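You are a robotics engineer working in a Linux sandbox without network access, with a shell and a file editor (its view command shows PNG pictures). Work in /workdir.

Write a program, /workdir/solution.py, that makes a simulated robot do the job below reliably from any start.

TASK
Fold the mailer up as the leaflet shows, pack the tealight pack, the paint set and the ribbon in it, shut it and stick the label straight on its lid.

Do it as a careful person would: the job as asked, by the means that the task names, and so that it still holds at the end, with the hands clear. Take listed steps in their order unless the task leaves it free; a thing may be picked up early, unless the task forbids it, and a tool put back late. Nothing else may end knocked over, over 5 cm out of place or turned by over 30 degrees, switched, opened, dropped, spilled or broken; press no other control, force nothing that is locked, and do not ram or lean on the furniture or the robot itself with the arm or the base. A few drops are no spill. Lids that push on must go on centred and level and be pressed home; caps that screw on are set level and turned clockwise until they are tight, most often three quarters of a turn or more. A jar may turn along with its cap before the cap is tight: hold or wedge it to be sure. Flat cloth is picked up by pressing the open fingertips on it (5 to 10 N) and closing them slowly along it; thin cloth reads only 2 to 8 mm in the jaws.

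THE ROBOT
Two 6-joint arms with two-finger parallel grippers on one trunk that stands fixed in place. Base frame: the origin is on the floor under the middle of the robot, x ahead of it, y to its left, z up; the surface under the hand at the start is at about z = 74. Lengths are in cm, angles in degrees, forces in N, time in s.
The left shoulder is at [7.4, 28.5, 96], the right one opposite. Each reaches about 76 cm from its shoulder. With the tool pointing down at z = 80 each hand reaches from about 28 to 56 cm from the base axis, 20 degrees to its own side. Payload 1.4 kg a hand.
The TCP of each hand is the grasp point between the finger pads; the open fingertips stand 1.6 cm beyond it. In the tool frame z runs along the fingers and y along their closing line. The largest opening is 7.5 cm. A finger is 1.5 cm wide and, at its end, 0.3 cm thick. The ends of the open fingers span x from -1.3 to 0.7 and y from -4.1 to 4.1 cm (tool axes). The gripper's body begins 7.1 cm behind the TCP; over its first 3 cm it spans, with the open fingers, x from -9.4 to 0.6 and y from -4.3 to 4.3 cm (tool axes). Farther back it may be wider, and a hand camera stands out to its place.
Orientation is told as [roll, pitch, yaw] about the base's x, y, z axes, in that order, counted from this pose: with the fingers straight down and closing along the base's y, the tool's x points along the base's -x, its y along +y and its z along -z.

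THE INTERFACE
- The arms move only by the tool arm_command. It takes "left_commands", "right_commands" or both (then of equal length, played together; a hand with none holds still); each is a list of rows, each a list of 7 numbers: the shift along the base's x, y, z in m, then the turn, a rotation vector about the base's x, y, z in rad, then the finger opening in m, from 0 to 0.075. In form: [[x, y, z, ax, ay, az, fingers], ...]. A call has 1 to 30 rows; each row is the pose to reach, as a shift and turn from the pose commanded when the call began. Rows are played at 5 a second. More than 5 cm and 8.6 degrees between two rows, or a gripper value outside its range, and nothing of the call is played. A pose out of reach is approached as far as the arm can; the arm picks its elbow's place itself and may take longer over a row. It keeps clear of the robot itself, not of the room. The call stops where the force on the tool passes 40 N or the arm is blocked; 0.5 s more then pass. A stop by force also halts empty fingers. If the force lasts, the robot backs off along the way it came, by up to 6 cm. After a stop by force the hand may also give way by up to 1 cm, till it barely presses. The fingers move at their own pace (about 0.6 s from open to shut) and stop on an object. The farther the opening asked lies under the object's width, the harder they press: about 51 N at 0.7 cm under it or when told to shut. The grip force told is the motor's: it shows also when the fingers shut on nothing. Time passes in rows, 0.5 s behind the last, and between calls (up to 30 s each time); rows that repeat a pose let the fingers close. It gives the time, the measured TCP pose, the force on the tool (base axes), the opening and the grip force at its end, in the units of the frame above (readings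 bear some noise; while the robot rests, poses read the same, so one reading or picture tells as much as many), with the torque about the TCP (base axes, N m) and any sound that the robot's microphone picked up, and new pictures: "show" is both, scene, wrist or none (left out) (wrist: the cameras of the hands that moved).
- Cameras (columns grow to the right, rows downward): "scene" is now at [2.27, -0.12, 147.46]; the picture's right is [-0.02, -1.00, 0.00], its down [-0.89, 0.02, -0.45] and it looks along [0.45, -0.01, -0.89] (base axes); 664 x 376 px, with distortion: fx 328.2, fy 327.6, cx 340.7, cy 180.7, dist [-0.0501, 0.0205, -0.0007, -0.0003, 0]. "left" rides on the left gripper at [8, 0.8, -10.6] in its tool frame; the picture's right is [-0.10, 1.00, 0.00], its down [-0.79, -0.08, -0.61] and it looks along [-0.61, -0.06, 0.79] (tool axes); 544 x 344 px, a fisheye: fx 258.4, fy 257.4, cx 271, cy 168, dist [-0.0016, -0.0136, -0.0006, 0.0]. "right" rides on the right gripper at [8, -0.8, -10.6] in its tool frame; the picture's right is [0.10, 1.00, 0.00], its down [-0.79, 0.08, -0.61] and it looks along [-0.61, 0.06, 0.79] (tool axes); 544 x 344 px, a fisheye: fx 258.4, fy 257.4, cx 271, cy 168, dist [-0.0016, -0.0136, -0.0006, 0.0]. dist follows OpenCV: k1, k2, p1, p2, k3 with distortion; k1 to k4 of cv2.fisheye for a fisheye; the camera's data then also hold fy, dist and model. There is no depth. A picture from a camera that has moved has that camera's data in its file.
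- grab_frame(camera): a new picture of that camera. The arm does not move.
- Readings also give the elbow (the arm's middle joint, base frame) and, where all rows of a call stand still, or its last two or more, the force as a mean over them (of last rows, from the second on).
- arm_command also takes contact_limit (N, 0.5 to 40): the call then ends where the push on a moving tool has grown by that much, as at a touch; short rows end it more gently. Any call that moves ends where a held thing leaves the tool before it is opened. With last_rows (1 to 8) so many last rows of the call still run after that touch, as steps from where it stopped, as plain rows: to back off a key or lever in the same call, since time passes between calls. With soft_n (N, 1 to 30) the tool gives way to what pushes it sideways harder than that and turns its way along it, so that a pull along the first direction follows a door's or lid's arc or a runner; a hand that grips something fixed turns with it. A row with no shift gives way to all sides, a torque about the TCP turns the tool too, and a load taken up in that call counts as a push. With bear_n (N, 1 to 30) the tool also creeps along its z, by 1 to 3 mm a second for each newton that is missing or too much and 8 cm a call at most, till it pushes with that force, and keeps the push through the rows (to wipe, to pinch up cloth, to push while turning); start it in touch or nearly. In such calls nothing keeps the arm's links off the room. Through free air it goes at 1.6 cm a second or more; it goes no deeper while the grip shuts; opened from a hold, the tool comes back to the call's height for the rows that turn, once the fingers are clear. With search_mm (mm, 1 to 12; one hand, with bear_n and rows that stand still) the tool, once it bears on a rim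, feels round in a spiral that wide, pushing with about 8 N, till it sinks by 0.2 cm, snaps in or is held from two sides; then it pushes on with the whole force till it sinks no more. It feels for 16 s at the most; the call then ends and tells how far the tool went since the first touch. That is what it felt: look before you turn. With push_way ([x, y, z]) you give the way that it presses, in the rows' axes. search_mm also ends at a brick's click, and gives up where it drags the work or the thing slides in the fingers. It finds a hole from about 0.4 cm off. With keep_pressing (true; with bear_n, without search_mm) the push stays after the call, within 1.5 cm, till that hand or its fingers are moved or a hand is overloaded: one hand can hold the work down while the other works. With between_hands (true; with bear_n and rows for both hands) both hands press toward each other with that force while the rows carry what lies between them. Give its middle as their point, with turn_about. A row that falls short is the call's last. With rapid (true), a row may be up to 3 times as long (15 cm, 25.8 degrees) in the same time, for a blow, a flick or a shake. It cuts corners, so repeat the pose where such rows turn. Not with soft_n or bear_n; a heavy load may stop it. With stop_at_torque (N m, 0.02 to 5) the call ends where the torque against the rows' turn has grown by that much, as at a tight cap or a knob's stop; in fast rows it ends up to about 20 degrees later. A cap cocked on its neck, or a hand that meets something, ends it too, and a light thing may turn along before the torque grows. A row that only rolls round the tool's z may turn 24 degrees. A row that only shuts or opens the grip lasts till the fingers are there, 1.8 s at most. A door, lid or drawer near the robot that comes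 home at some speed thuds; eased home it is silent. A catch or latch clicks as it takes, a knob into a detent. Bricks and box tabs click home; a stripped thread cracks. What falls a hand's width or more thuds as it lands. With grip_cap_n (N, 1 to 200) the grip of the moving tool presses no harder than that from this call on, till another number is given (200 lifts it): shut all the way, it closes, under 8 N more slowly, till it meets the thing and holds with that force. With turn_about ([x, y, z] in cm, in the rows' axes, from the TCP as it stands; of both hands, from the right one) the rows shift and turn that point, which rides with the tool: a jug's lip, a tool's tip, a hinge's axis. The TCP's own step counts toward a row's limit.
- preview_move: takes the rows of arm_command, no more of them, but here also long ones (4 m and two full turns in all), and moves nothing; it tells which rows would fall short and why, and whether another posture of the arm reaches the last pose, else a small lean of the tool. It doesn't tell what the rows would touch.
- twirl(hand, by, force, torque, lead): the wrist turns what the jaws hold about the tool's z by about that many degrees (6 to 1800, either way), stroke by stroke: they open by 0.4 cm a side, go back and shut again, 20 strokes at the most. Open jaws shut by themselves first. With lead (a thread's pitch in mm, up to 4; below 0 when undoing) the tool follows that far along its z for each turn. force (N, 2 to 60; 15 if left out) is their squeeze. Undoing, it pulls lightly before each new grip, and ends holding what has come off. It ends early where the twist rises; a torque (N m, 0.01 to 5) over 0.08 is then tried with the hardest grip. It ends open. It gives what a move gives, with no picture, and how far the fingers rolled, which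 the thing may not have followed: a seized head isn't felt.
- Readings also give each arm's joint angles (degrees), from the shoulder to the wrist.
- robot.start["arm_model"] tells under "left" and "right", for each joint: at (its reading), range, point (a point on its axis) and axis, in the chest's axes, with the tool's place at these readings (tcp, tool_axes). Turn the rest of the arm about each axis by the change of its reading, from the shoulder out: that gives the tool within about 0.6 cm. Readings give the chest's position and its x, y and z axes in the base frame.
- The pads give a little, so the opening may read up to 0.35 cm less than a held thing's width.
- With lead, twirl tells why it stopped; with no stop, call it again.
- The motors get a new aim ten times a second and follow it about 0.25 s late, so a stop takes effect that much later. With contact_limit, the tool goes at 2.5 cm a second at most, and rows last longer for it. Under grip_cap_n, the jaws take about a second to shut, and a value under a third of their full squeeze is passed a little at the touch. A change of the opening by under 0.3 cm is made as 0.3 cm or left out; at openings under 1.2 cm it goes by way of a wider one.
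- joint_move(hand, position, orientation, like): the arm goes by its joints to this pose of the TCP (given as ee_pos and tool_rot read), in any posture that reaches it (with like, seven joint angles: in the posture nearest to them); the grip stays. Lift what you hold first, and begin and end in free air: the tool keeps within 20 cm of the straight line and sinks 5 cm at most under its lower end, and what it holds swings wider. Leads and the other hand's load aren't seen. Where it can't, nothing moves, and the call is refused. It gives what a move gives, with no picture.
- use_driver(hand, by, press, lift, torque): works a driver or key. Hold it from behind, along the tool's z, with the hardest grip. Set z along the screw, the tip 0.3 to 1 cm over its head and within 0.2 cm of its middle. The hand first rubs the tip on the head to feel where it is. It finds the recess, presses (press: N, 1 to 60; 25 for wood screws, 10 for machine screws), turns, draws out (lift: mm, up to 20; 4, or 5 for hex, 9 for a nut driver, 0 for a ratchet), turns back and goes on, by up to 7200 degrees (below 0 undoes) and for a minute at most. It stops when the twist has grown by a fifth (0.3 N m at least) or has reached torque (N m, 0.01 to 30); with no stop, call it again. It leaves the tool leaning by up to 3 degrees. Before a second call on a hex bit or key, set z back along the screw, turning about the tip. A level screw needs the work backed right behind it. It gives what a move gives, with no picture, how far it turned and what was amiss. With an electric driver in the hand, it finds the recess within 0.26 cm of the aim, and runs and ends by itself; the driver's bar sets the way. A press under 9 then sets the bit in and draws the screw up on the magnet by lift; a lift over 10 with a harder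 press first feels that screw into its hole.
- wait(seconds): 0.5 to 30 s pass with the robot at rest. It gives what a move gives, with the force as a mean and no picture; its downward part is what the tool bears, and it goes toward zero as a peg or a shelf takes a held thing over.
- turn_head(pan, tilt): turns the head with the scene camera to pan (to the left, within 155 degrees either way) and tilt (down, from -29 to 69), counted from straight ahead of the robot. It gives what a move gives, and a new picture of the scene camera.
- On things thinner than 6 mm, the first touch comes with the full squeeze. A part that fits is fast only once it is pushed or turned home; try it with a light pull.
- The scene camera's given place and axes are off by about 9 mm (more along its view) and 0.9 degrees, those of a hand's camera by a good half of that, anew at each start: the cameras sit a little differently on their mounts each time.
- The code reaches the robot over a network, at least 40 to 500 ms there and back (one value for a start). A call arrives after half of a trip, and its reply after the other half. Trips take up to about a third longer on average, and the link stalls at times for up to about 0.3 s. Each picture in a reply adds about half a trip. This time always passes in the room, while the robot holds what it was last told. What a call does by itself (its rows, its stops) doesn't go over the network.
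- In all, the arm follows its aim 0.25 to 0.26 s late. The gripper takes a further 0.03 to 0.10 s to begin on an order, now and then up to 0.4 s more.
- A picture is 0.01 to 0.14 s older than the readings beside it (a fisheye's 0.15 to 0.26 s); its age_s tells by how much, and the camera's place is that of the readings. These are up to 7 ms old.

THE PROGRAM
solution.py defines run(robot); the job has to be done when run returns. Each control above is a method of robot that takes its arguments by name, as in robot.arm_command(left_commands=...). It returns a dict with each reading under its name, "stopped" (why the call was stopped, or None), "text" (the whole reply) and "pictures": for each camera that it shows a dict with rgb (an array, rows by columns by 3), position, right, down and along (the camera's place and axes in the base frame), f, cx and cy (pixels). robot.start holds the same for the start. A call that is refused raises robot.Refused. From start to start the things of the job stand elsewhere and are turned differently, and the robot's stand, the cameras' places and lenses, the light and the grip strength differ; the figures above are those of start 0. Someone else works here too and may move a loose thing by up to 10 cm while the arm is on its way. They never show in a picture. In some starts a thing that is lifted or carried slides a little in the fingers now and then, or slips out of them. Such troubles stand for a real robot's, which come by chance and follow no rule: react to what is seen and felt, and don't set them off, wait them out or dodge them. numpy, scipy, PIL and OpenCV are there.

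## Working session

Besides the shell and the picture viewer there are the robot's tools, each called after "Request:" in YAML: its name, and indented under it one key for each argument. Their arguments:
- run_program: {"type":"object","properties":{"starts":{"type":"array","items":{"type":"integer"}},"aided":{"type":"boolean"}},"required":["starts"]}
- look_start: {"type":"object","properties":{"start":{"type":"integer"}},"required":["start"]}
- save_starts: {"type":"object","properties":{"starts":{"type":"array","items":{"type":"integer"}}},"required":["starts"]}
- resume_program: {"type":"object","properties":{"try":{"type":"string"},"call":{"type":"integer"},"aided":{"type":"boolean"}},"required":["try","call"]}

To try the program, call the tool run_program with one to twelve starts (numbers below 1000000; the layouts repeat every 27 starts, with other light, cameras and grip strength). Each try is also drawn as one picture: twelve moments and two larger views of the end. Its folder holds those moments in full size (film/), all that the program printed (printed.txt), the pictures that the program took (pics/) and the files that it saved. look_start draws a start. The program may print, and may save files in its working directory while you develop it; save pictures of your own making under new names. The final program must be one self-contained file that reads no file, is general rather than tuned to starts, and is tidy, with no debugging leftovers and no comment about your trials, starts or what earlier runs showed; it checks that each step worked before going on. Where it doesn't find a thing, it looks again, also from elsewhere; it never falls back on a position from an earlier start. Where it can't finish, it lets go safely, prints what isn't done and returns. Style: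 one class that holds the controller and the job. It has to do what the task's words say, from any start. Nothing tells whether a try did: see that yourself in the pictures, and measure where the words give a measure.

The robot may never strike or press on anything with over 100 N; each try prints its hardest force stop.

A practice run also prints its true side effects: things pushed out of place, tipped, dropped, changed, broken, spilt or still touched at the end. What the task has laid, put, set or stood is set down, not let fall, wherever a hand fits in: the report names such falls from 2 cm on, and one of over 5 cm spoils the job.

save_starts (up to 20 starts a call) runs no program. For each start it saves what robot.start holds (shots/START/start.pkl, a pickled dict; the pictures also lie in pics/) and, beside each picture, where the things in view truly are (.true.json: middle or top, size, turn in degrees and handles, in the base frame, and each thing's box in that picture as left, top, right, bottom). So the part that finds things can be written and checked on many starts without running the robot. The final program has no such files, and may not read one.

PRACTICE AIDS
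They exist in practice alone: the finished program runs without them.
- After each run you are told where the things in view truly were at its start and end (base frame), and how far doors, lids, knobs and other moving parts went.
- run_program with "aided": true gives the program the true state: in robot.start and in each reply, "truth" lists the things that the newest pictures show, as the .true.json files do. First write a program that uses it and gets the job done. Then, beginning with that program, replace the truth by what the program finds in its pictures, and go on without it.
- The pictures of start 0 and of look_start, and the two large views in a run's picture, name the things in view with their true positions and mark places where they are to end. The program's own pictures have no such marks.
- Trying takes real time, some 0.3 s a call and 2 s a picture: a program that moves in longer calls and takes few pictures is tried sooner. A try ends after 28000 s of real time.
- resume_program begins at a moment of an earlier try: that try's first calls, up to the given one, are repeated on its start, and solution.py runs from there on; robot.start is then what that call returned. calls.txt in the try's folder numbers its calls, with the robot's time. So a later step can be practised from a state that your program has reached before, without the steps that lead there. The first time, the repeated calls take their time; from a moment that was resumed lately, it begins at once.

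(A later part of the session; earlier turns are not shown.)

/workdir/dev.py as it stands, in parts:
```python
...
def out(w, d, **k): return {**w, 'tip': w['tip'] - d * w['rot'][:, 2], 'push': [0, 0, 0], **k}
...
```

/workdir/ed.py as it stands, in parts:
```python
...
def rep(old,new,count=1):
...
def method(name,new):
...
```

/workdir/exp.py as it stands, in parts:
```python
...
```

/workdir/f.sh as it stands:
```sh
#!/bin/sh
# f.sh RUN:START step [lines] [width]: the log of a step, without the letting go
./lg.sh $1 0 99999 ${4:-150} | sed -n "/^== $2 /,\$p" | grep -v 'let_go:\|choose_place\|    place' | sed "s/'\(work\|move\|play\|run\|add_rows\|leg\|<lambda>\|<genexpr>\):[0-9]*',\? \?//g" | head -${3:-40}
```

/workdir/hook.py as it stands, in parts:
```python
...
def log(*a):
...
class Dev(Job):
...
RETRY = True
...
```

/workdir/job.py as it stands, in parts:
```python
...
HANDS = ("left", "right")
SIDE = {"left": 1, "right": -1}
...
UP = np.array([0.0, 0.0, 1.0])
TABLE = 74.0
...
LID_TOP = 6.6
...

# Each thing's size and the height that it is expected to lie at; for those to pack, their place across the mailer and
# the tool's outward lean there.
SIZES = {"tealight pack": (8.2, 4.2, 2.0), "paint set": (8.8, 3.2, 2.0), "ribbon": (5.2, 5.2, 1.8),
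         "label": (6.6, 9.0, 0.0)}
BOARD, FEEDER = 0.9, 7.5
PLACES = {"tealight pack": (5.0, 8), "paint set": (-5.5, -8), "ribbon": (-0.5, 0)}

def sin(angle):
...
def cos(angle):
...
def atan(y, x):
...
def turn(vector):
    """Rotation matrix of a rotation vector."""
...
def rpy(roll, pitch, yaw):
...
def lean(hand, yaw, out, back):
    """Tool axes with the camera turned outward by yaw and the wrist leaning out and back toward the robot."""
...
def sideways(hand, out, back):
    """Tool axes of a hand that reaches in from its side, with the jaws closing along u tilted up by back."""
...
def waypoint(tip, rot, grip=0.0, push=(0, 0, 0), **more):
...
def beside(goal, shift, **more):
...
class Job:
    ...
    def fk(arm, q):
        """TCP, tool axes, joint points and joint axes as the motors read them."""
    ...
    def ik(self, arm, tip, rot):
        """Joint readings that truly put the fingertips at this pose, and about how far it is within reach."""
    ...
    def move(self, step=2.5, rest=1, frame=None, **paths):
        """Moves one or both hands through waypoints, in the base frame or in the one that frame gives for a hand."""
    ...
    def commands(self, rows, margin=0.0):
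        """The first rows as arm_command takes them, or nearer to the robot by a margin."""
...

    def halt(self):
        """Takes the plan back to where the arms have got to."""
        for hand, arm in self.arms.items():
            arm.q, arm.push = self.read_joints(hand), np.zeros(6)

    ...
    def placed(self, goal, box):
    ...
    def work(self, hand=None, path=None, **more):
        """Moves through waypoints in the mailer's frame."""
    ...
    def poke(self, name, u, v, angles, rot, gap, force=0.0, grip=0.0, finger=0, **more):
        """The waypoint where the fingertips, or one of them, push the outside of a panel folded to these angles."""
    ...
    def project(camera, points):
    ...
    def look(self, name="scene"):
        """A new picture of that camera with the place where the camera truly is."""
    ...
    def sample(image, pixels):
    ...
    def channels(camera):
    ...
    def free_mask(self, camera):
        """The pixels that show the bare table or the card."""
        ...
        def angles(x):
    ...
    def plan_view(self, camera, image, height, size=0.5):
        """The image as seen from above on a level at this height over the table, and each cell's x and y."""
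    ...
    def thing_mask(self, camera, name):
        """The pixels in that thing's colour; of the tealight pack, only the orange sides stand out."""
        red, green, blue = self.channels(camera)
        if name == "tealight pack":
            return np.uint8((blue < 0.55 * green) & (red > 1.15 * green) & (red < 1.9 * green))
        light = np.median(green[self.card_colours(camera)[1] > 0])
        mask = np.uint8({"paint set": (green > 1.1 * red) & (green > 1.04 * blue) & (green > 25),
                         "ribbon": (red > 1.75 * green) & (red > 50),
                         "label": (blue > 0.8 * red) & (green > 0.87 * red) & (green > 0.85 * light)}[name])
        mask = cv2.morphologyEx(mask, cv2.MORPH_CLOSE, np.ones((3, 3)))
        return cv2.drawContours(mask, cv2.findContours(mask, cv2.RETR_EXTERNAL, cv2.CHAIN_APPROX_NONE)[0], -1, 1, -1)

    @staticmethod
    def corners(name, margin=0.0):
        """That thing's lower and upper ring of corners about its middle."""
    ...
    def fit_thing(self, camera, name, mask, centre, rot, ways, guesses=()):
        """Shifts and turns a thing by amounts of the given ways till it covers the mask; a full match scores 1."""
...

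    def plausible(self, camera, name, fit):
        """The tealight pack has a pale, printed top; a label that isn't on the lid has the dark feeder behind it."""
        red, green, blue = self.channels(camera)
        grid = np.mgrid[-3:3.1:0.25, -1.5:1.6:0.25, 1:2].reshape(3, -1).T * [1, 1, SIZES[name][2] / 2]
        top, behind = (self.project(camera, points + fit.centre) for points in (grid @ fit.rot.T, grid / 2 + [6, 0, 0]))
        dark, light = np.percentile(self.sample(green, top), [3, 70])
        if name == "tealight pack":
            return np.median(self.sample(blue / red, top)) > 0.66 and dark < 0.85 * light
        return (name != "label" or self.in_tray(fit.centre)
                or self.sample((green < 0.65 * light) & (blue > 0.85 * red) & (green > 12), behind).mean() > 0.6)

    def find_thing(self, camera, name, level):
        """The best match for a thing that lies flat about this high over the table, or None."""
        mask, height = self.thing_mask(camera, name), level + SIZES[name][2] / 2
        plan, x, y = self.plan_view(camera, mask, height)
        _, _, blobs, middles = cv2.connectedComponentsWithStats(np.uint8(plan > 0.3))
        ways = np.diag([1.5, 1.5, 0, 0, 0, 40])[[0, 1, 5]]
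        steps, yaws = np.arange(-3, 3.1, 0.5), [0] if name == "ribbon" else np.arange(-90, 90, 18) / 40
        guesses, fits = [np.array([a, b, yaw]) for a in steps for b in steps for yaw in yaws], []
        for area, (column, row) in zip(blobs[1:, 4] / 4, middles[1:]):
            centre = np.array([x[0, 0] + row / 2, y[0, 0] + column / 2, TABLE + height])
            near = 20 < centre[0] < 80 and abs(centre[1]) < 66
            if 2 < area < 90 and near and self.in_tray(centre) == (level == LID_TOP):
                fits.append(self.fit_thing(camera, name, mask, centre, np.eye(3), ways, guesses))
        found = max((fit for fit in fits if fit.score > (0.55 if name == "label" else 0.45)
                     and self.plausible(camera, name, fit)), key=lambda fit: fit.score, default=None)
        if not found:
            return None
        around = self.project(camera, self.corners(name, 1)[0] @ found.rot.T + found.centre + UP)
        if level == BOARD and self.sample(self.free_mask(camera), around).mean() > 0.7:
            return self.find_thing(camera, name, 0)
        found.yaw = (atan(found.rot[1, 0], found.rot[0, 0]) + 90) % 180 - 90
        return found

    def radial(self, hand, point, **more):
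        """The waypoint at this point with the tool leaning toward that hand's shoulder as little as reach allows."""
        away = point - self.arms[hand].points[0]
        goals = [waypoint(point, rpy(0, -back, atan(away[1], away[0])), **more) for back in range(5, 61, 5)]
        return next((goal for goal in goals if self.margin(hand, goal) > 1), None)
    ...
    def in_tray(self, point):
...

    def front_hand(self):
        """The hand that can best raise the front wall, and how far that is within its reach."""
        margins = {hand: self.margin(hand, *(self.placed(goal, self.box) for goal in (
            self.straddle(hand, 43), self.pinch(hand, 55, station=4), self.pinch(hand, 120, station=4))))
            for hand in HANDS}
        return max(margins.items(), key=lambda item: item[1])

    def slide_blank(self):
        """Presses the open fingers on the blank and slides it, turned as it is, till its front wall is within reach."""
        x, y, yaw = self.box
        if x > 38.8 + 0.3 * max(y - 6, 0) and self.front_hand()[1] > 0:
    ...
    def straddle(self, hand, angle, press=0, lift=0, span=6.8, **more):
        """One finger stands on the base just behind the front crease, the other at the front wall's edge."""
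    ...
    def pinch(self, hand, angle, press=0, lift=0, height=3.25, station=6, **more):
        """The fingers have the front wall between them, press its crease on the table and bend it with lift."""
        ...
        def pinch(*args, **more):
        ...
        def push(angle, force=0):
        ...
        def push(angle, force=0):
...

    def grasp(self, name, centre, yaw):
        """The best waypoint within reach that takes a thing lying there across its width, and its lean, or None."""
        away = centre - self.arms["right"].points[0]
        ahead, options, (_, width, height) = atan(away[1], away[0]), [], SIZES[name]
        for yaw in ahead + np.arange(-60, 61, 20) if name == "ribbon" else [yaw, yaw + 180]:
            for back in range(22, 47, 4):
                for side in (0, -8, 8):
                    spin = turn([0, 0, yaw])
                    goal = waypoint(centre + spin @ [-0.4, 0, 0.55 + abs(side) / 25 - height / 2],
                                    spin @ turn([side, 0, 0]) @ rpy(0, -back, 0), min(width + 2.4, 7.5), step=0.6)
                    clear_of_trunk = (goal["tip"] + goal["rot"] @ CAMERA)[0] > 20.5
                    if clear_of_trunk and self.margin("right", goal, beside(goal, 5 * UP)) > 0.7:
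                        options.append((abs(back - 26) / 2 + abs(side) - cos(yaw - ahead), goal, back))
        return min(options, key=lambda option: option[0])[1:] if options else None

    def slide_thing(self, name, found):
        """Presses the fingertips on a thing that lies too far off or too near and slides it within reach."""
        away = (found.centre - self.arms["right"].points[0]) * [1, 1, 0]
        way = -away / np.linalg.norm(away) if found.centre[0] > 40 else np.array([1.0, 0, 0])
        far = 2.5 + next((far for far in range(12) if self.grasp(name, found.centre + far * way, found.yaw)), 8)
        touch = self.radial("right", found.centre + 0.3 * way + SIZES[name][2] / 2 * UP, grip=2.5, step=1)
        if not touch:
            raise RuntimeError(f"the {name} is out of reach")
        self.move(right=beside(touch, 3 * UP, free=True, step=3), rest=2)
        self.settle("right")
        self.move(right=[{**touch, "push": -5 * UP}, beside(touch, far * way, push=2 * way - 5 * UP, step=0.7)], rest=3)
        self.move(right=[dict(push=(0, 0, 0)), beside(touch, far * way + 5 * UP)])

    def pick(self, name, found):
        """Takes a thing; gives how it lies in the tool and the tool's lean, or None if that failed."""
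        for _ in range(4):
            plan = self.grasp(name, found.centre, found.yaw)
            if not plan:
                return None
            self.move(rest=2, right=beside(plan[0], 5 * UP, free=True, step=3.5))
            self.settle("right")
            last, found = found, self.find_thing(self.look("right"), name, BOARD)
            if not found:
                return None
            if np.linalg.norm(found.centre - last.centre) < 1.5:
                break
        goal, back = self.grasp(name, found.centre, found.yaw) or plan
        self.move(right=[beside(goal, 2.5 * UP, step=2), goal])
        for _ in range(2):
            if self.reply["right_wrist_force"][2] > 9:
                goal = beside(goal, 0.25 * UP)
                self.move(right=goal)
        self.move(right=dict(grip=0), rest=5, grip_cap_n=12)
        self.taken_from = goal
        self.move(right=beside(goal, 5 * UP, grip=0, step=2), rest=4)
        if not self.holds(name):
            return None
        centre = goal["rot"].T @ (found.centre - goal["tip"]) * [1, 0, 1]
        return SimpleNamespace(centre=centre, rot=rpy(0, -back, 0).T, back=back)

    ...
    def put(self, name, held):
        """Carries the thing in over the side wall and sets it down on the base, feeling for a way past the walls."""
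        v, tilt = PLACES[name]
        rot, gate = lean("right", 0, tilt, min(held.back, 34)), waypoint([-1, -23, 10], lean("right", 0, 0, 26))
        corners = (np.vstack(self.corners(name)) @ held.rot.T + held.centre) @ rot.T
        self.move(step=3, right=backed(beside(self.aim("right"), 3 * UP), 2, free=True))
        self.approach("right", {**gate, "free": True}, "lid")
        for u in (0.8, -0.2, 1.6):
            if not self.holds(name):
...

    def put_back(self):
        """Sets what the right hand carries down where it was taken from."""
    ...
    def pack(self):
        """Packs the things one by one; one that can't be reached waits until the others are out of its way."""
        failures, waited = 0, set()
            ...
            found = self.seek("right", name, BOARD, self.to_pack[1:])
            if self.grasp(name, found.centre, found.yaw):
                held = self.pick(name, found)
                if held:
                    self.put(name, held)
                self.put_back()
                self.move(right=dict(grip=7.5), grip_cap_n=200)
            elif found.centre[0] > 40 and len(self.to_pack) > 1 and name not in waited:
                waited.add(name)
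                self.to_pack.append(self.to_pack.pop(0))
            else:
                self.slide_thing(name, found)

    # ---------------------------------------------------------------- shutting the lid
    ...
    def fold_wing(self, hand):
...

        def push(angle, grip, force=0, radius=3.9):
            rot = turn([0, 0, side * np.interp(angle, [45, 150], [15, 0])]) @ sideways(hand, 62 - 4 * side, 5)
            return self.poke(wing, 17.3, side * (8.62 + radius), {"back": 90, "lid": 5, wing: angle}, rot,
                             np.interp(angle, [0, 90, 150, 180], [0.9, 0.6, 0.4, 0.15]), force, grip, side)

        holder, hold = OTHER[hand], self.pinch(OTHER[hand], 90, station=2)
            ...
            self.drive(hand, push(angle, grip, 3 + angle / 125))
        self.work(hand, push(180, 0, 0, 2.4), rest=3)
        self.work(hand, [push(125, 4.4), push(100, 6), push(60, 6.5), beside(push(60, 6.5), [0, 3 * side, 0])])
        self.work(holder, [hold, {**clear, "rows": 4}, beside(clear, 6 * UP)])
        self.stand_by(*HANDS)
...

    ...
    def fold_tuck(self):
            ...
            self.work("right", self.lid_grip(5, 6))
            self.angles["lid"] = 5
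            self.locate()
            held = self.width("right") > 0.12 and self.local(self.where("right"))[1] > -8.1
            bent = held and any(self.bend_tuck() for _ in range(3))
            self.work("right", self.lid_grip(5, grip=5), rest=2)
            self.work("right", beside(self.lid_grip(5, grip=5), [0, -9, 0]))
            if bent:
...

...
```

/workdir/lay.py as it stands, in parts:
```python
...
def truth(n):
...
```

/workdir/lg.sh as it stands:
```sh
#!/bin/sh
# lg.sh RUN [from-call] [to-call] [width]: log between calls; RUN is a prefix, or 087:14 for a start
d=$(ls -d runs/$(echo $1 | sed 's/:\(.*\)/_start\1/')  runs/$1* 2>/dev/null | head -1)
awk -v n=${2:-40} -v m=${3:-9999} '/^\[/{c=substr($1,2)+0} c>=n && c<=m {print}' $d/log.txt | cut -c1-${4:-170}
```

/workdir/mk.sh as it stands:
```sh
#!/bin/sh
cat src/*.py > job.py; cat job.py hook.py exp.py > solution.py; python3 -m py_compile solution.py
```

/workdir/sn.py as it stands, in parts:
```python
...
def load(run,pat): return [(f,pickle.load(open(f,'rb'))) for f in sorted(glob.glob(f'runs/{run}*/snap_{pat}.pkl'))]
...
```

```bash
cd /workdir && cat > e1.py <<'E'
from ed import *
rep('''        """The pixels in that thing's colour; of the tealight pack, only the orange sides stand out."""''',
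    '''        """The pixels in that thing's colour; of the tealight pack, only the orange parts stand out."""''')
method('plausible','''
    def fit_tealight_top(self, camera, height):
        """Patches of the tealight pack's size that are paler or darker than all round them; a full match scores 1."""
        red, _, blue = self.channels(camera)
        size, fits = np.array(SIZES["tealight pack"]), []
        plan, x, y = self.plan_view(camera, np.log(blue ** 3 / red ** 2), height + size[2] / 2, 0.2)
        plan = cv2.GaussianBlur(cv2.morphologyEx(plan, cv2.MORPH_CLOSE, np.ones((3, 3))), (0, 0), 1)
        for level in np.arange(2.4, 5.6, 0.025):
            for contour in cv2.findContours(np.uint8(plan > level), cv2.RETR_LIST, cv2.CHAIN_APPROX_SIMPLE)[0]:
                if 500 < cv2.contourArea(contour) < 1100:
                    (column, row), sides, angle = cv2.minAreaRect(contour)
                    scale = (np.sort(sides)[::-1] + 1) / 5 / size[:2]
                    hull, area = (cv2.contourArea(part) / np.prod(sides) for part in (cv2.convexHull(contour), contour))
                    fits.append(SimpleNamespace(
                        centre=np.array([x[0, 0] + row / 5, y[0, 0] + column / 5, TABLE + height]),
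                        rot=turn([0, 0, 90 * (sides[0] > sides[1]) - angle]),
                        score=np.minimum(scale, 1 / scale).prod() * hull * area ** 0.5))
        return fits

    def plausible(self, camera, name, fit):
        """The tealight pack has a pale, printed top or an orange bottom; a label off the lid has a dark feeder."""
        red, green, blue = self.channels(camera)
        grid = np.mgrid[-3:3.1:0.25, -1.5:1.6:0.25, 1:2].reshape(3, -1).T * [1, 1, SIZES[name][2] / 2]
        top, behind = (self.project(camera, points + fit.centre) for points in (grid @ fit.rot.T, grid / 2 + [6, 0, 0]))
        dark, light = np.percentile(self.sample(green, top), [3, 70])
        if name == "tealight pack":
            return (np.median(self.sample(blue / red, top)) > 0.74 and dark < 0.88 * light
                    or self.sample(self.thing_mask(camera, name) * (red > 1.33 * green), top).mean() > 0.95)
        return (name != "label" or self.in_tray(fit.centre)
                or self.sample((green < 0.65 * light) & (blue > 0.85 * red) & (green > 12), behind).mean() > 0.6)
''')
method('find_thing','''
    def find_thing(self, camera, name, level):
        """The best match for a thing that lies flat about this high over the table, or None."""
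        def possible(centre):
            return 18 < centre[0] < 82 and abs(centre[1]) < 68 and self.in_tray(centre) == (level == LID_TOP)

        mask, height = self.thing_mask(camera, name), level + SIZES[name][2] / 2
        plan, x, y = self.plan_view(camera, mask, height)
        _, _, blobs, middles = cv2.connectedComponentsWithStats(np.uint8(plan > 0.3))
        ways = np.diag([1.5, 1.5, 0, 0, 0, 40])[[0, 1, 5]]
        steps, yaws = np.arange(-3, 3.1, 0.5), [0] if name == "ribbon" else np.arange(-90, 90, 18) / 40
        guesses = [np.array([a, b, yaw]) for a in steps for b in steps for yaw in yaws]
        fits = self.fit_tealight_top(camera, height) if name == "tealight pack" else []
        for area, (column, row) in zip(blobs[1:, 4] / 4, middles[1:]):
            centre = np.array([x[0, 0] + row / 2, y[0, 0] + column / 2, TABLE + height])
            if 2 < area < 90 and possible(centre):
                fits.append(self.fit_thing(camera, name, mask, centre, np.eye(3), ways, guesses))
        found = next((fit for fit in sorted(fits, key=lambda fit: -fit.score) if fit.score > LEAST_MATCH[name]
                      and possible(fit.centre) and self.plausible(camera, name, fit)), None)
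        if not found:
            return None
        around = self.project(camera, self.corners(name, 1)[0] @ found.rot.T + found.centre + UP)
        if level == BOARD and self.sample(self.free_mask(camera), around).mean() > 0.7:
            return self.find_thing(camera, name, 0)
        found.yaw = (atan(found.rot[1, 0], found.rot[0, 0]) + 90) % 180 - 90
        return found
''')
rep('''BOARD, FEEDER = 0.9, 7.5
''','''LEAST_MATCH = {"tealight pack": 0.65, "paint set": 0.45, "ribbon": 0.45, "label": 0.55}
BOARD, FEEDER = 0.9, 7.5
''')
rep('''# Each thing's size and the height that it is expected to lie at; for those to pack, their place across the mailer and
# the tool's outward lean there.''','''# Each thing's size, how well a picture has to match it, and the height that it is expected to lie at; for those to
# pack, their place across the mailer and the tool's outward lean there.''')
E
python3 e1.py; : > exp.py; ./mk.sh
cat > t22.py <<'E'
import pickle,numpy as np,job,glob,sys,re,time
from job import *
from multiprocessing import Pool
class R: pass
r=R(); r.start=pickle.load(open('shots/0/start.pkl','rb')); j=Job(r)
def one(f):
    s=pickle.load(open(f,'rb')); c=s['camera']; j.box=s['box']; out=[]
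    for name in PLACES:
        t=[t for t in s['truth'] if t['name']==name]
        if not t: continue
        ce=np.array(t[0]['centre'])-np.r_[s['gauge'][:2],0]; p=j.project(c,ce)
        F=j.find_thing(c,name,BOARD); vis=25<p[1]<(350 if 'scene' in f else 200) and 60<p[0]<c.rgb.shape[1]-60 and not j.in_tray(ce) and np.linalg.norm(c.position-ce)<(200 if 'scene' in f else 30)
        if F is None: out.append((name,'miss' if vis else 'away',f,p.round(),t[0]['tilt']))
        else:
            e=np.linalg.norm((F.centre-ce)[:2]); ey=(F.yaw-t[0]['yaw']+90)%180-90 if name!='ribbon' else 0
            out.append((name,'ok' if e<1.3 and abs(ey)<6 else 'off' if e<3 else 'false',f,(F.centre-ce).round(1),round(ey),round(F.score,2),t[0]['tilt']))
    return out
fs=sorted(sum([glob.glob(f'runs/{p}*/snap_*_{k}_{c}.pkl') for p in sys.argv[1:] for k in ('seek','pick') for c in ('right','scene')],[]))
import collections
O=sum(Pool(8).map(one,fs),[]); print(collections.Counter((o[0][:3],o[1]) for o in O)); seen=collections.Counter()
for o in O:
    k=(o[0],o[1],o[2].split('/')[1],o[2][-9:]); seen[k]+=1
    if o[1] not in ('ok','away') and seen[k]<2: print(o[0][:3],o[1],o[2][5:-4],*o[3:])
E
nproc; time python3 t22.py 110
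```

```text
2
Counter({('tea', 'away'): 121, ('pai', 'away'): 116, ('rib', 'ok'): 96, ('rib', 'away'): 75, ('pai', 'ok'): 68, ('tea', 'ok'): 51, ('rib', 'miss'): 20, ('tea', 'miss'): 13, ('tea', 'false'): 5, ('pai', 'off'): 3, ('pai', 'miss'): 3, ('rib', 'off'): 2})
rib miss 110_start56/snap_364_seek_scene [494. 149.] 0
tea false 110_start64/snap_555_seek_scene [18.6 64.3  0.6] 9 0.66 0
rib miss 110_start67/snap_320_seek_scene [448. 114.] 0
pai off 110_start67/snap_392_pick_right [ 0.8 -1.2  0. ] -46 0.49 0
rib off 110_start67/snap_392_pick_right [ 2.4 -1.1  0. ] 0 0.49 0
pai miss 110_start73/snap_535_seek_right [200. 168.] 0
rib miss 110_start73/snap_572_seek_right [326. 168.] 0
pai off 110_start73/snap_596_seek_right [ 1.3 -2.5  0. ] -5 0.51 0
tea false 110_start76/snap_474_pick_right [-3.9  0.1  0. ] 1 0.83 0
tea false 110_start76/snap_553_seek_scene [16.1 35.1 -1.1] -26 0.65 90
tea miss 110_start76/snap_556_seek_right [293.  76.] 90
tea miss 110_start76/snap_580_seek_scene [446. 160.] 180
tea miss 110_start80/snap_364_seek_scene [562. 165.] 0
tea miss 110_start80/snap_367_seek_right [186. 160.] 0
real	1m4.102s
user	1m59.826s
sys	0m4.326s
```

```bash
cd /workdir && python3 - <<'E'
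import pickle,numpy as np,job
from job import *
class R: pass
r=R(); r.start=pickle.load(open('shots/0/start.pkl','rb')); j=Job(r)
ims=[]
for f,name,p,h in (('56/snap_364_seek_scene','ribbon',(494,149),30),('67/snap_320_seek_scene','ribbon',(448,114),30),('73/snap_535_seek_right','paint set',(200,168),90),('80/snap_367_seek_right','tealight pack',(186,160),90),('80/snap_364_seek_scene','tealight pack',(562,165),60)):
    s=pickle.load(open(f'runs/110_start{f}.pkl','rb')); c=s['camera']; im=c.rgb[...,::-1].copy(); m=j.thing_mask(c,name)
    cr=lambda a: cv2.resize(a[p[1]-h:p[1]+h,p[0]-h:p[0]+h],(240,240),interpolation=cv2.INTER_NEAREST)
    im=cr(im); cv2.drawContours(im,cv2.findContours(cr(m),cv2.RETR_LIST,1)[0],-1,(255,0,0),1); ims.append(im)
cv2.imwrite('view/a.png',np.hstack(ims))
E
```

```text
(no output)
```

View /workdir/view/a.png

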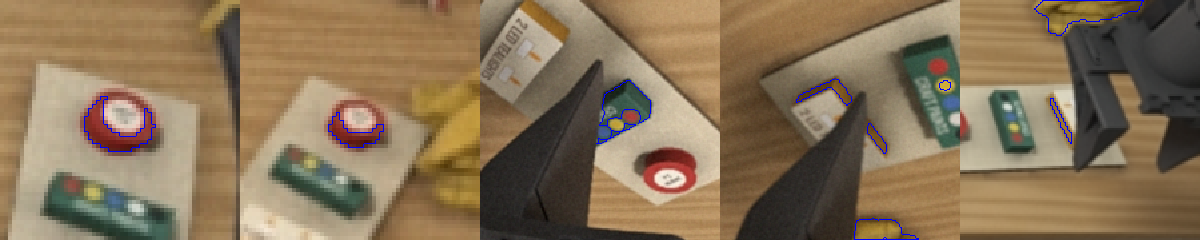

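```bash
cd /workdir && cat > e1.py <<'E'
from ed import *
rep('''        mask = cv2.morphologyEx(mask, cv2.MORPH_CLOSE, np.ones((3, 3)))
        return cv2.drawContours(mask, cv2.findContours(mask, cv2.RETR_EXTERNAL, cv2.CHAIN_APPROX_NONE)[0], -1, 1, -1)
''','''        mask = cv2.morphologyEx(mask, cv2.MORPH_CLOSE, np.ones((3, 3)))
        for contour in cv2.findContours(mask, cv2.RETR_EXTERNAL, cv2.CHAIN_APPROX_NONE)[0]:
            cv2.fillPoly(mask, [cv2.convexHull(contour) if name == "ribbon" else contour], 1)
        return mask
''')
method('grasp','''
    def grasp(self, name, centre, yaw):
        """The best waypoint within reach that takes a thing lying there across its width, or None."""
        away = centre - self.arms["right"].points[0]
        ahead, options, (_, width, height) = atan(away[1], away[0]), [], SIZES[name]
        for yaw in ahead + np.arange(-60, 61, 20) if name == "ribbon" else [yaw, yaw + 180]:
            for back in range(2, 55, 4):
                for side in (0, -8, 8, -14, 14, -20, 20):
                    spin, lift = turn([0, 0, yaw]), 0.55 + 0.45 * width * sin(abs(side)) - height / 2
                    goal = waypoint(centre + spin @ [-0.4, 0, lift], spin @ turn([side, 0, 0]) @ rpy(0, -back, 0),
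                                    min(width + 2.4 - abs(side) / 25, 7.5), step=0.6, back=back, side=side)
                    clear_of_trunk = (goal["tip"] - 28 * goal["rot"][:, 2])[0] > 21.6
                    if clear_of_trunk and self.margin("right", goal, beside(goal, 5 * UP)) > 0.7:
                        options.append((abs(back - 26) / 2 + abs(side) - cos(yaw - ahead), goal))
        return min(options, key=lambda option: option[0])[1] if options else None
''')
method('slide_thing','''
    def pull_nearer(self, name, found):
        """Hooks the fingertips over the far edge of a thing that can't be taken where it lies, and draws it nearer."""
        away = (found.centre - self.arms["right"].points[0]) * [1, 1, 0]
        away /= np.linalg.norm(away)
        behind = found.centre + away * (2.6 + (self.corners(name)[0] @ found.rot.T @ away).max())
        hook = waypoint(behind + 0.3 * UP, rpy(0, -52, atan(away[1], away[0])), 3, step=1)
        far = next((far for far in range(12) if self.grasp(name, found.centre - far * away, found.yaw)), None)
        if far is None or self.margin("right", hook) < -1:
            raise RuntimeError(f"the {name} is out of reach")
        self.move(right=beside(hook, 3 * UP, free=True, step=3), rest=2)
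        self.move(right=[hook, beside(hook, -(far + 3.5) * away, push=-2 * away - 2 * UP, step=0.7)], rest=3)
        self.move(right=[beside(hook, -(far + 2) * away), beside(hook, 5 * UP - (far + 2) * away)])
''')
rep('''            plan = self.grasp(name, found.centre, found.yaw)
            if not plan:
                return None
            self.move(rest=2, right=beside(plan[0], 5 * UP, free=True, step=3.5))''','''            goal = self.grasp(name, found.centre, found.yaw)
            if not goal:
                return None
            self.move(rest=2, right=beside(goal, 5 * UP, free=True, step=3.5))''')
rep('''        goal, back = self.grasp(name, found.centre, found.yaw) or plan
''','''        goal = self.grasp(name, found.centre, found.yaw) or goal
''')
rep('''rot=rpy(0, -back, 0).T, back=back)''','''rot=rpy(0, -goal["back"], 0).T, back=goal["back"])''')
rep('''        rot, gate = lean("right", 0, tilt, min(held.back, 34)), waypoint([-1, -23, 10], lean("right", 0, 0, 26))''',
'''        rot = lean("right", 0, tilt, np.clip(held.back, 22, 34))
        gate = waypoint([-1, -23, 10], lean("right", 0, 0, 26))''')
rep('''            if self.grasp(name, found.centre, found.yaw):
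                held = self.pick(name, found)
                if held:
                    self.put(name, held)
                self.put_back()
                self.move(right=dict(grip=7.5), grip_cap_n=200)
            elif found.centre[0] > 40 and len(self.to_pack) > 1 and name not in waited:
                waited.add(name)
                self.to_pack.append(self.to_pack.pop(0))
            else:
                self.slide_thing(name, found)
''','''            goal = self.grasp(name, found.centre, found.yaw)
            if (not goal or goal["back"] > 46 or abs(goal["side"]) > 8) and name not in waited:
                waited.add(name)
                failures = 0
                self.to_pack.append(self.to_pack.pop(0))
            elif not goal:
                self.pull_nearer(name, found)
            else:
                held = self.pick(name, found)
                if held:
                    self.put(name, held)
                self.put_back()
                self.move(right=dict(grip=7.5), grip_cap_n=200)
''')
rep("one that can't be reached waits","one that is hard to reach waits")
rep('''PLACES = {"tealight pack": (5.0, 8), "paint set": (-5.5, -8), "ribbon": (-0.5, 0)}''','''PLACES = {"tealight pack": (5.2, 8), "paint set": (-5.3, -8), "ribbon": (-0.3, 0)}''')
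# wing
rep('''        def push(angle, grip, force=0, radius=3.9):
            rot = turn([0, 0, side * np.interp(angle, [45, 150], [15, 0])]) @ sideways(hand, 62 - 4 * side, 5)
            return self.poke(wing, 17.3, side * (8.62 + radius), {"back": 90, "lid": 5, wing: angle}, rot,
                             np.interp(angle, [0, 90, 150, 180], [0.9, 0.6, 0.4, 0.15]), force, grip, side)
''','''        def push(angle, grip, force=0, radius=3.8):
            rot = turn([0, 0, side * np.interp(angle, [45, 150], [15, 0])]) @ sideways(hand, 62 - 4 * side, 5)
            return self.poke(wing, 17.3, side * (8.62 + radius), {"back": 90, "lid": self.angles["lid"], wing: angle},
                             rot, np.interp(angle, [0, 90, 150, 180], [0.9, 0.6, 0.4, 0.15]), force, grip, side)
''')
rep('''        self.work(hand, push(180, 0, 0, 2.4), rest=3)
        self.work(hand, [push(125, 4.4), push(100, 6), push(60, 6.5), beside(push(60, 6.5), [0, 3 * side, 0])])
''','''        self.angles["lid"] = 5
        self.work(hand, push(180, 0, 0, 2.4), rest=3)
        self.angles["lid"] = -3
        path = [push(angle, grip, 0, 3.3) for angle, grip in ((125, 4.2), (100, 5.5), (60, 6))]
        self.work(hand, path + [beside(path[-1], [0, 3.5 * side, 0])])
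''')
# hand for the front wall
method('front_hand','''
    def front_hand(self):
        """The hand that can best raise the front wall, and how far that is within its reach."""
        def margin(hand):
            goals = [self.placed(goal, self.box) for goal in (
                self.pinch(hand, 50, station=4), self.pinch(hand, 120, station=4), self.straddle(hand, 43))]
            return min(self.margin(hand, *goals), np.inf if self.clear_of_trunk(hand, goals[0]) else 0.1)

        return max(((hand, margin(hand)) for hand in HANDS), key=lambda item: item[1])
''')
rep('''    def halt(self):''','''    def clear_of_trunk(self, hand, goal):
        arm = self.arms[hand]
        pose = *self.fk(arm, self.ik(arm, goal["tip"], goal["rot"])[0])[:2], arm.grip
        return "body" not in self.robot.preview_move(**self.commands({hand: [pose]}, 0.6))["text"]

    def halt(self):''')
E
python3 e1.py; ./mk.sh; python3 - <<'E'
import pickle,numpy as np,job,time
from job import *
from lay import truth
class R: pass
r=R(); r.start=pickle.load(open('shots/0/start.pkl','rb')); j=Job(r)
for n in range(27):
    T=truth(n); out=[]
    for k in PLACES:
        t=T[k]; c=np.array(t['centre']); yaw=(t['yaw']+90)%180-90; t0=time.time()
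        g=j.grasp(k,c,yaw)
        if not g or g['back']<22 or g['back']>38 or g['side']: out.append(f"{k[:3]} {g and (g['back'],g['side'])}")
    if out: print(n,' | '.join(out))
print(time.time()-t0)
E
./f.sh 110:68 lbe 1 >/dev/null; ./f.sh 110:68 back 75 165 | grep -v 'fit 2 moved.*{}'
```

```text
9 tea (34, 8)
13 pai (26, -14) | rib (50, 0)
16 tea (14, 0) | pai (18, 0)
22 tea (26, -20)
0.264362096786499
== back call 244 t=258 cpu=11 [38.22  6.11 -0.3 ] F=86 rfe=93
[247] hold_front:1054   | d[0.2,0.1,0] L[-5.7,6.2,3.3]F[0,-1,10]g0.2/58
[249] fold_back:1098  F=80 | d[0.2,0.1,0] L[-6.2,6.0,3.4]F[2,-1,1]g0.2/58
[252] fold_back:1101  lo=2 li=7 | d[0.2,1.6,1] tilt23 L[-6.1,8.2,6.9]F[-2,0,6]g0.2/58 R[17.8,-16.7,9.3]F[-1,-1,1]g0.0/45
[254] fold_back:1102   | d[0.2,1.6,1] tilt23 R[21.1,-6.2,5.2]F[-3,-1,0]g0.0/45
[256] fold_back:1103  rw=23 F=92 L=6 B=11 li=1 | d[0.7,1.3,2] tilt9 L[-5.6,6.9,3.3]F[-1,4,12]g0.2/58 R[20.9,-6.2,4.5]F[-1,-2,-1]g0.0/45
[258] fold_back:1105  rw=18 L=-3 B=96 | d[0.3,0.8,-0] tilt3 L[-5.5,6.8,3.3]F[-1,2,13]g0.2/58 R[5.5,-6.5,9.6]F[7,-1,-1]g0.0/44
[260] fold_back:1106  rbe=-5 F=55 B=139 L=0 lo=0 | d[-0.0,0.6,-0] L[-7.6,6.6,2.8]F[-2,4,8]g0.2/58 R[1.1,-5.0,4.5]F[4,-2,5]g0.0/44
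[262] fold_back:1109  rbe=-14 B=143 L=-6 | d[-0.0,0.6,-0] R[0.7,-5.0,3.8]F[6,0,11]g0.0/44
[264] fold_back:1109  rbe=-22 B=147 L=-10 | d[-0.0,0.6,-0] R[0.2,-5.1,3.1]F[6,-1,17]g0.0/44
[266] fold_back:1109  rbe=-30 B=149 L=-14 | d[-0.0,0.6,-0] R[-0.1,-5.1,2.7]F[6,0,21]g0.0/44
[268] fold_back:1109  rbe=-40 rw=11 B=152 L=-18 | d[-0.0,0.6,-0] R[-0.4,-5.2,2.2]F[6,2,25]g0.0/45
[270] fold_back:1113  rbe=-74 rw=7 B=162 L=-36 | d[-0.0,0.6,-0] R[-0.6,-5.2,1.5]F[8,2,21]g0.0/45
[272] fold_back:1114  rw=12 F=90 rbe=-38 B=93 lbe=-38 L=-15 | d[-0.0,0.5,0] R[9.9,-15.2,12.0]F[0,0,-1]g0.0/45 L[-5.6,6.5,3.4]F[-2,1,12]g0.2/58
    fit 2 moved [-0.11  0.49 -0.13] err [-0.1   0.02 -0.22] {'lid': -14, 'left_back_ear': -40, 'right_back_ear': -38} 244 1
== rbe call 273 t=294 cpu=12 [38.08  6.56 -0.41] lbe=-38 F=90 B=93 L=-15 rfe=94 rbe=-38 rw=12
[276] hold_front:1054  F=87 | d[0.2,-0.0,0] L[-5.7,6.0,3.4]F[-1,-1,12]g0.2/59
[278] fold_back_ear:1160   | d[0.2,-0.0,0] R[7.3,-19.8,13.7]F[0,0,-1]g0.0/44
    fit 2 moved [0.04 0.01 0.19] err [-0.16  0.03 -0.02] {'lid': -14} 204 2
[281] fold_back_ear:1161  rbe=78 | d[0.2,-0.0,0] R[2.0,-10.7,2.5]F[2,-1,0]g0.0/44
[285] fold_back_ear:1163  rbe=39 | d[0.2,-0.0,0] R[5.6,-13.7,3.5]F[-1,-1,1]g0.0/45
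[287] fold_back_ear:1164  rbe=162 B=81 | d[0.2,-0.0,0] R[4.8,-6.0,3.6]F[-1,-2,0]g0.0/45
[289] fold_back_ear:1165  rbe=89 | d[0.2,-0.0,0] R[-0.6,-15.8,10.0]F[1,1,-1]g0.0/44
    fit 2 moved [ 0.   -0.01  0.02] err [-0.15  0.02  0.  ] {'lid': -33} 161 2
    is_bent right_back_ear True
== straight call 291 t=318 cpu=12 [38.12  6.56 -0.19] lbe=-38 F=87 B=81 L=-14 rfe=93 rbe=89 rw=12
[294] hold_front:1054   | d[0.1,-0.0,0] L[-5.8,6.0,3.4]F[-1,0,11]g0.2/58
[296] straighten_back:1175  rw=-16 L=-10 B=92 | d[0.1,-0.0,0] R[6.0,-8.5,11.2]F[0,0,0]g0.8/1
[298] straighten_back:1177  rw=-3 | d[0.1,-0.0,0] R[7.3,-17.9,12.1]F[0,1,-1]g5.5/0
    fit 2 moved [ 0.03 -0.03  0.28] err [-0.11 -0.02  0.26] {'lid': -11} 225 0
== rside call 299 t=329 cpu=13 [38.17  6.52  0.08] lbe=-38 F=86 B=92 L=-10 rfe=93 rbe=88 rw=-3
[302] hold_front:1054   | d[0.1,0.0,-0] L[-5.8,6.1,3.4]F[0,1,11]g0.2/58
[304] roll_side:1202  F=82 lo=3 lt=9 li=3 | d[0.3,0.6,0] tilt15 L[-5.9,7.1,5.7]F[0,0,4]g0.2/58 R[-4.6,-25.4,7.4]F[0,-1,0]g0.0/44
[306] roll_side:1203   | d[0.3,0.6,0] tilt15 R[-1.3,-20.3,4.0]F[0,-1,0]g0.0/44
[308] roll_side:1204  ri=7 rt=8 F=87 lo=1 ro=16 lt=1 | d[-0.0,0.6,0] L[-6.0,6.5,3.4]F[-3,6,15]g0.2/58
[311] roll_side:1207  ri=49 rfe=90 ro=89 rt=98 | d[0.1,0.0,0] R[-0.6,-8.6,3.0]F[-1,0,2]g3.7/0
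[313] press_tabs:1219  ri=51 | d[0.2,0.0,1] R[2.5,-8.5,2.8]F[-1,2,1]g3.4/1
[315] press_tabs:1220  ri=78 rt=86 | d[0.2,0.0,1] R[2.7,-9.0,2.7]F[-4,-5,7]g2.0/55
TROUBLE ['fold_side:1239', 'press_tabs:1234'] RuntimeError("the right wall's tabs didn't click home")
    relocated [35.11  5.64 -5.79] {'right_outer': 66, 'right_inner': 64, 'right_top': 8}
[337] hold_front:1040   | d[-0.2,0.6,-1] L[-9.0,6.2,12.7]F[0,-1,0]g2.9/0
[340] hold_front:1042   | d[-0.4,1.0,-3] L[-9.4,6.2,6.3]F[1,1,0]g2.9/0
[346] hold_front:1044   | d[0.2,1.1,-1] L[-7.0,6.0,3.1]F[0,0,2]g0.2/58
[348] hold_front:1047  F=89 | d[0.2,1.3,-0] L[-5.6,6.3,3.3]F[-1,-2,3]g0.2/58
[351] hold_front:1053   | d[0.1,1.1,-2] tilt2 L[-5.6,6.2,3.7]F[-1,0,-1]g0.2/58
[353] hold_front:1053  F=85 | d[0.6,1.2,-0] tilt4 L[-5.1,6.1,4.0]F[-1,0,1]g0.2/58
[361] hold_front:1053  F=90 | d[0.2,1.2,0] L[-5.6,6.1,3.3]F[-1,-1,10]g0.2/58
[364] hold_front:1054  F=86 | d[-0.0,1.1,-1] L[-5.8,6.2,3.2]F[0,-1,9]g0.2/58
[366] roll_side:1202  F=82 lt=9 li=3 | d[0.1,1.8,-1] tilt15 L[-6.0,7.4,5.8]F[0,-1,4]g0.2/58 R[-4.7,-25.3,7.5]F[1,-1,0]g0.0/45
[368] roll_side:1203   | d[0.1,1.8,-1] tilt15 R[-1.4,-20.2,3.9]F[0,-1,0]g0.0/44
[370] roll_side:1204  F=87 lt=1 | d[-0.7,1.9,-1] L[-6.5,6.9,3.1]F[0,5,16]g0.2/58
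    fit 12 moved [-0.37  1.66  0.15] err [ 0.38 -0.25  1.32] {} 78 86
TROUBLE ['fold_side:1238', 'roll_side:1206', 'locate:592'] RuntimeError("the mailer doesn't look as it should")
    relocated [39.06  7.48  0.69] {'right_outer': 61, 'right_inner': 14, 'right_top': 18}
[392] hold_front:1040   | d[-0.7,0.8,-3] L[-9.1,5.8,12.7]F[0,0,-1]g3.0/0
[395] hold_front:1042   | d[-0.8,0.8,-3] L[-9.6,6.0,6.1]F[1,1,1]g3.0/0
[403] hold_front:1044   | d[-0.3,0.9,-1] L[-7.3,6.0,2.9]F[0,0,1]g0.2/58
[405] hold_front:1047  F=90 | d[-0.2,1.0,-0] L[-5.9,6.1,3.1]F[-2,-2,5]g0.2/58
[408] hold_front:1053   | d[0.0,0.9,-2] L[-5.5,6.0,3.3]F[-1,-1,0]g0.2/58
[410] hold_front:1053  F=88 | d[0.5,1.3,0] tilt2 L[-5.4,6.1,3.5]F[1,1,1]g0.2/58
[416] hold_front:1053  F=90 | d[0.1,1.2,-0] L[-5.6,6.2,3.1]F[-1,-1,6]g0.2/58
[419] hold_front:1054  F=87 | d[-0.1,0.7,-2] L[-5.8,6.0,3.0]F[0,-1,9]g0.2/58
[421] roll_side:1202  F=82 lo=3 lt=9 li=4 | d[0.1,1.5,-1] tilt15 L[-5.9,7.1,5.7]F[0,0,3]g0.2/58 R[-4.7,-25.4,7.5]F[0,-1,0]g0.0/44
[423] roll_side:1203   | d[0.1,1.5,-1] tilt16 R[-1.3,-20.4,4.0]F[0,-1,1]g0.0/44
[425] roll_side:1204  F=88 lo=1 lt=1 | d[-1.0,1.6,-1] L[-6.7,6.8,3.0]F[-1,5,14]g0.2/58
    fit 12 moved [-0.43  1.25  1.31] err [ 0.56 -0.38  1.96] {} 71 80
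```

```bash
cd /workdir && for s in 56 63 64 67 68 73 76 80; do echo $s $(grep -h '== rside' runs/110_start$s/log.txt | cut -d']' -f2); grep -h 'roll_side:1207\|press_tabs:1219\|press_tabs:1220' runs/110_start$s/log.txt | head -3 | sed 's/[a-z_]*:1//' | cut -c1-120; done; ls runs/110_start68/snap_31*; python3 t10.py 4 2 110_start68:316
```

```text
56 rfe=93 F=86 rbe=91 B=89 lbe=-38 L=-7 T=4 rw=-3
[213] 207  ri=49 ro=89 rfe=90 rt=98 | d[0.0,0.2,-0] R[-0.2,-8.5,2.9]F[-1,0,2]g3.8/1
[215] 219  ri=55 rbe=89 | d[0.0,0.2,-0] R[2.4,-8.5,2.3]F[0,1,2]g3.5/1
[217] 220  ri=110 rt=70 | d[0.2,0.3,1] R[2.8,-9.3,2.5]F[-1,1,2]g0.8/54
63 lbe=-40 rfe=93 B=90 L=-10 F=86 rbe=92
[257] 207  ri=51 ro=89 rfe=90 rt=96 rbe=90 | d[-0.0,0.1,0] R[-0.2,-8.6,2.9]F[-1,0,2]g3.8/0
[259] 219  ri=55 | d[-0.0,0.1,0] R[2.4,-8.5,2.5]F[-1,1,1]g3.5/1
[261] 220  ri=108 rt=72 B=88 | d[0.1,0.2,1] R[2.7,-9.4,2.5]F[-1,-1,3]g0.8/54
64 rfe=95 rbe=92 lbe=-43 B=92 L=-10 F=86 T=3 rw=-3
[280] 207  ri=53 ro=89 rfe=90 rt=98 | d[0.0,-0.1,-0] R[-0.3,-8.7,2.6]F[-3,0,2]g3.8/1
[282] 219  ri=56 rbe=90 L=-14 | d[0.0,-0.1,-0] R[2.4,-8.7,2.2]F[-1,1,1]g3.5/1
[284] 220  ri=111 rt=69 | d[0.1,-0.1,1] R[2.6,-9.4,2.3]F[-2,1,4]g0.8/57
67 rfe=95 F=87 lbe=-42 B=91 L=-10 rbe=92
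[213] 207  ri=48 ro=90 rfe=92 rt=98 | d[-0.1,0.2,0] R[-0.2,-8.4,2.9]F[-2,0,1]g3.8/0
[215] 219  ri=52 rfe=90 | d[-0.1,0.2,0] R[2.4,-8.3,2.5]F[0,0,2]g3.5/1
[217] 220  ri=111 rbe=90 rt=69 | d[0.1,0.3,1] R[2.6,-9.3,2.6]F[0,0,2]g0.8/60
68 lbe=-38 F=86 B=92 L=-10 rfe=93 rbe=88 rw=-3
[311] 207  ri=49 rfe=90 ro=89 rt=98 | d[0.1,0.0,0] R[-0.6,-8.6,3.0]F[-1,0,2]g3.7/0
[313] 219  ri=51 | d[0.2,0.0,1] R[2.5,-8.5,2.8]F[-1,2,1]g3.4/1
[315] 220  ri=78 rt=86 | d[0.2,0.0,1] R[2.7,-9.0,2.7]F[-4,-5,7]g2.0/55
73 rfe=93 rbe=92 F=86 rw=-4 lbe=-42 B=92 L=-11
[362] 207  ri=50 ro=89 rfe=90 rt=98 | d[-0.1,0.2,0] R[-0.2,-8.5,3.0]F[-1,0,2]g3.8/1
[364] 219  ri=56 rbe=90 | d[-0.1,0.2,0] R[2.5,-8.6,2.4]F[-1,2,1]g3.5/0
[366] 220  ri=111 rt=69 | d[0.1,0.2,1] R[2.7,-9.4,2.6]F[-1,0,3]g0.8/58
76 rfe=94 rbe=89 rw=-3 lbe=-39 B=92 L=-10 F=86
[234] 207  ri=73 rfe=90 ro=88 rt=78 | d[-0.1,0.1,0] R[-0.6,-8.7,2.6]F[-1,1,1]g3.8/0
[236] 219  ri=78 | d[-0.1,0.1,0] R[2.4,-8.7,2.3]F[0,1,2]g3.5/0
[238] 220  ro=90 ri=111 rt=69 | d[0.0,0.1,1] R[2.5,-9.5,2.3]F[-2,0,4]g0.8/57
80 rfe=93 F=87 rbe=92 lbe=-39 B=91 L=-10
[213] 207  ri=48 ro=89 rfe=90 rt=98 | d[0.1,0.3,-0] R[-0.2,-8.4,2.9]F[0,1,2]g3.8/1
[215] 219  ri=54 rbe=90 | d[0.1,0.3,-0] R[2.4,-8.4,2.4]F[-1,2,1]g3.5/0
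[217] 220  ri=112 rt=69 | d[0.3,0.4,1] R[2.7,-9.2,2.5]F[0,0,2]g0.8/57
runs/110_start68/snap_316_go_scene.pkl
```

View /workdir/view/a.png

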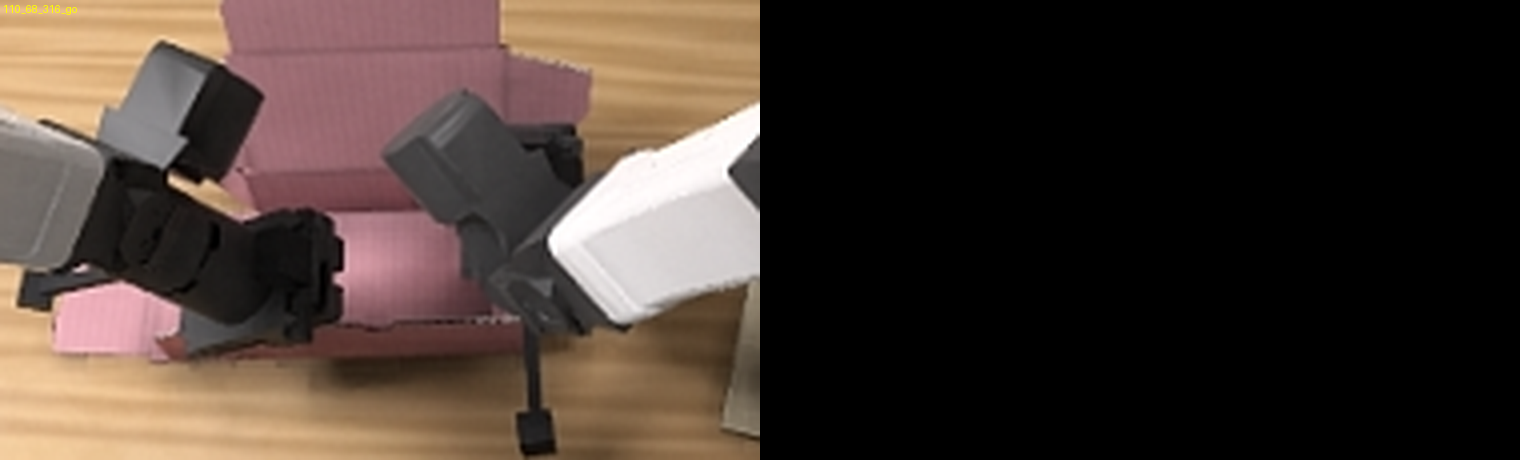

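```bash
cd /workdir && cat > exp.py <<'E'
RESUME=('110_start68','rside'); RETRY=False; UNTIL='change'
def press_tabs(self, hand):
    def palm(height, press=0, **more):
        return waypoint([2.8, 9.47 * SIDE[hand], height], lean(hand, 0, 0, 45), **more, push=[0, 0, -press, 0, -6.5 * press, 0])
    self.work(hand, palm(2.4, grip=3.4), rest=2, grip_cap_n=200)
    self.work(hand, palm(2.4), rest=3)
    self.look('left'); self.look('right')
    self.work(hand, palm(3.1), rest=4)
    self.work(hand, palm(3.1, grip=3.4), rest=3)
    self.work(hand, palm(3.1), rest=4)
    self.work(hand, palm(2.4), rest=4)
    self.look('left')
Dev.press_tabs=press_tabs
E
./mk.sh
```

```text
(no output)
```

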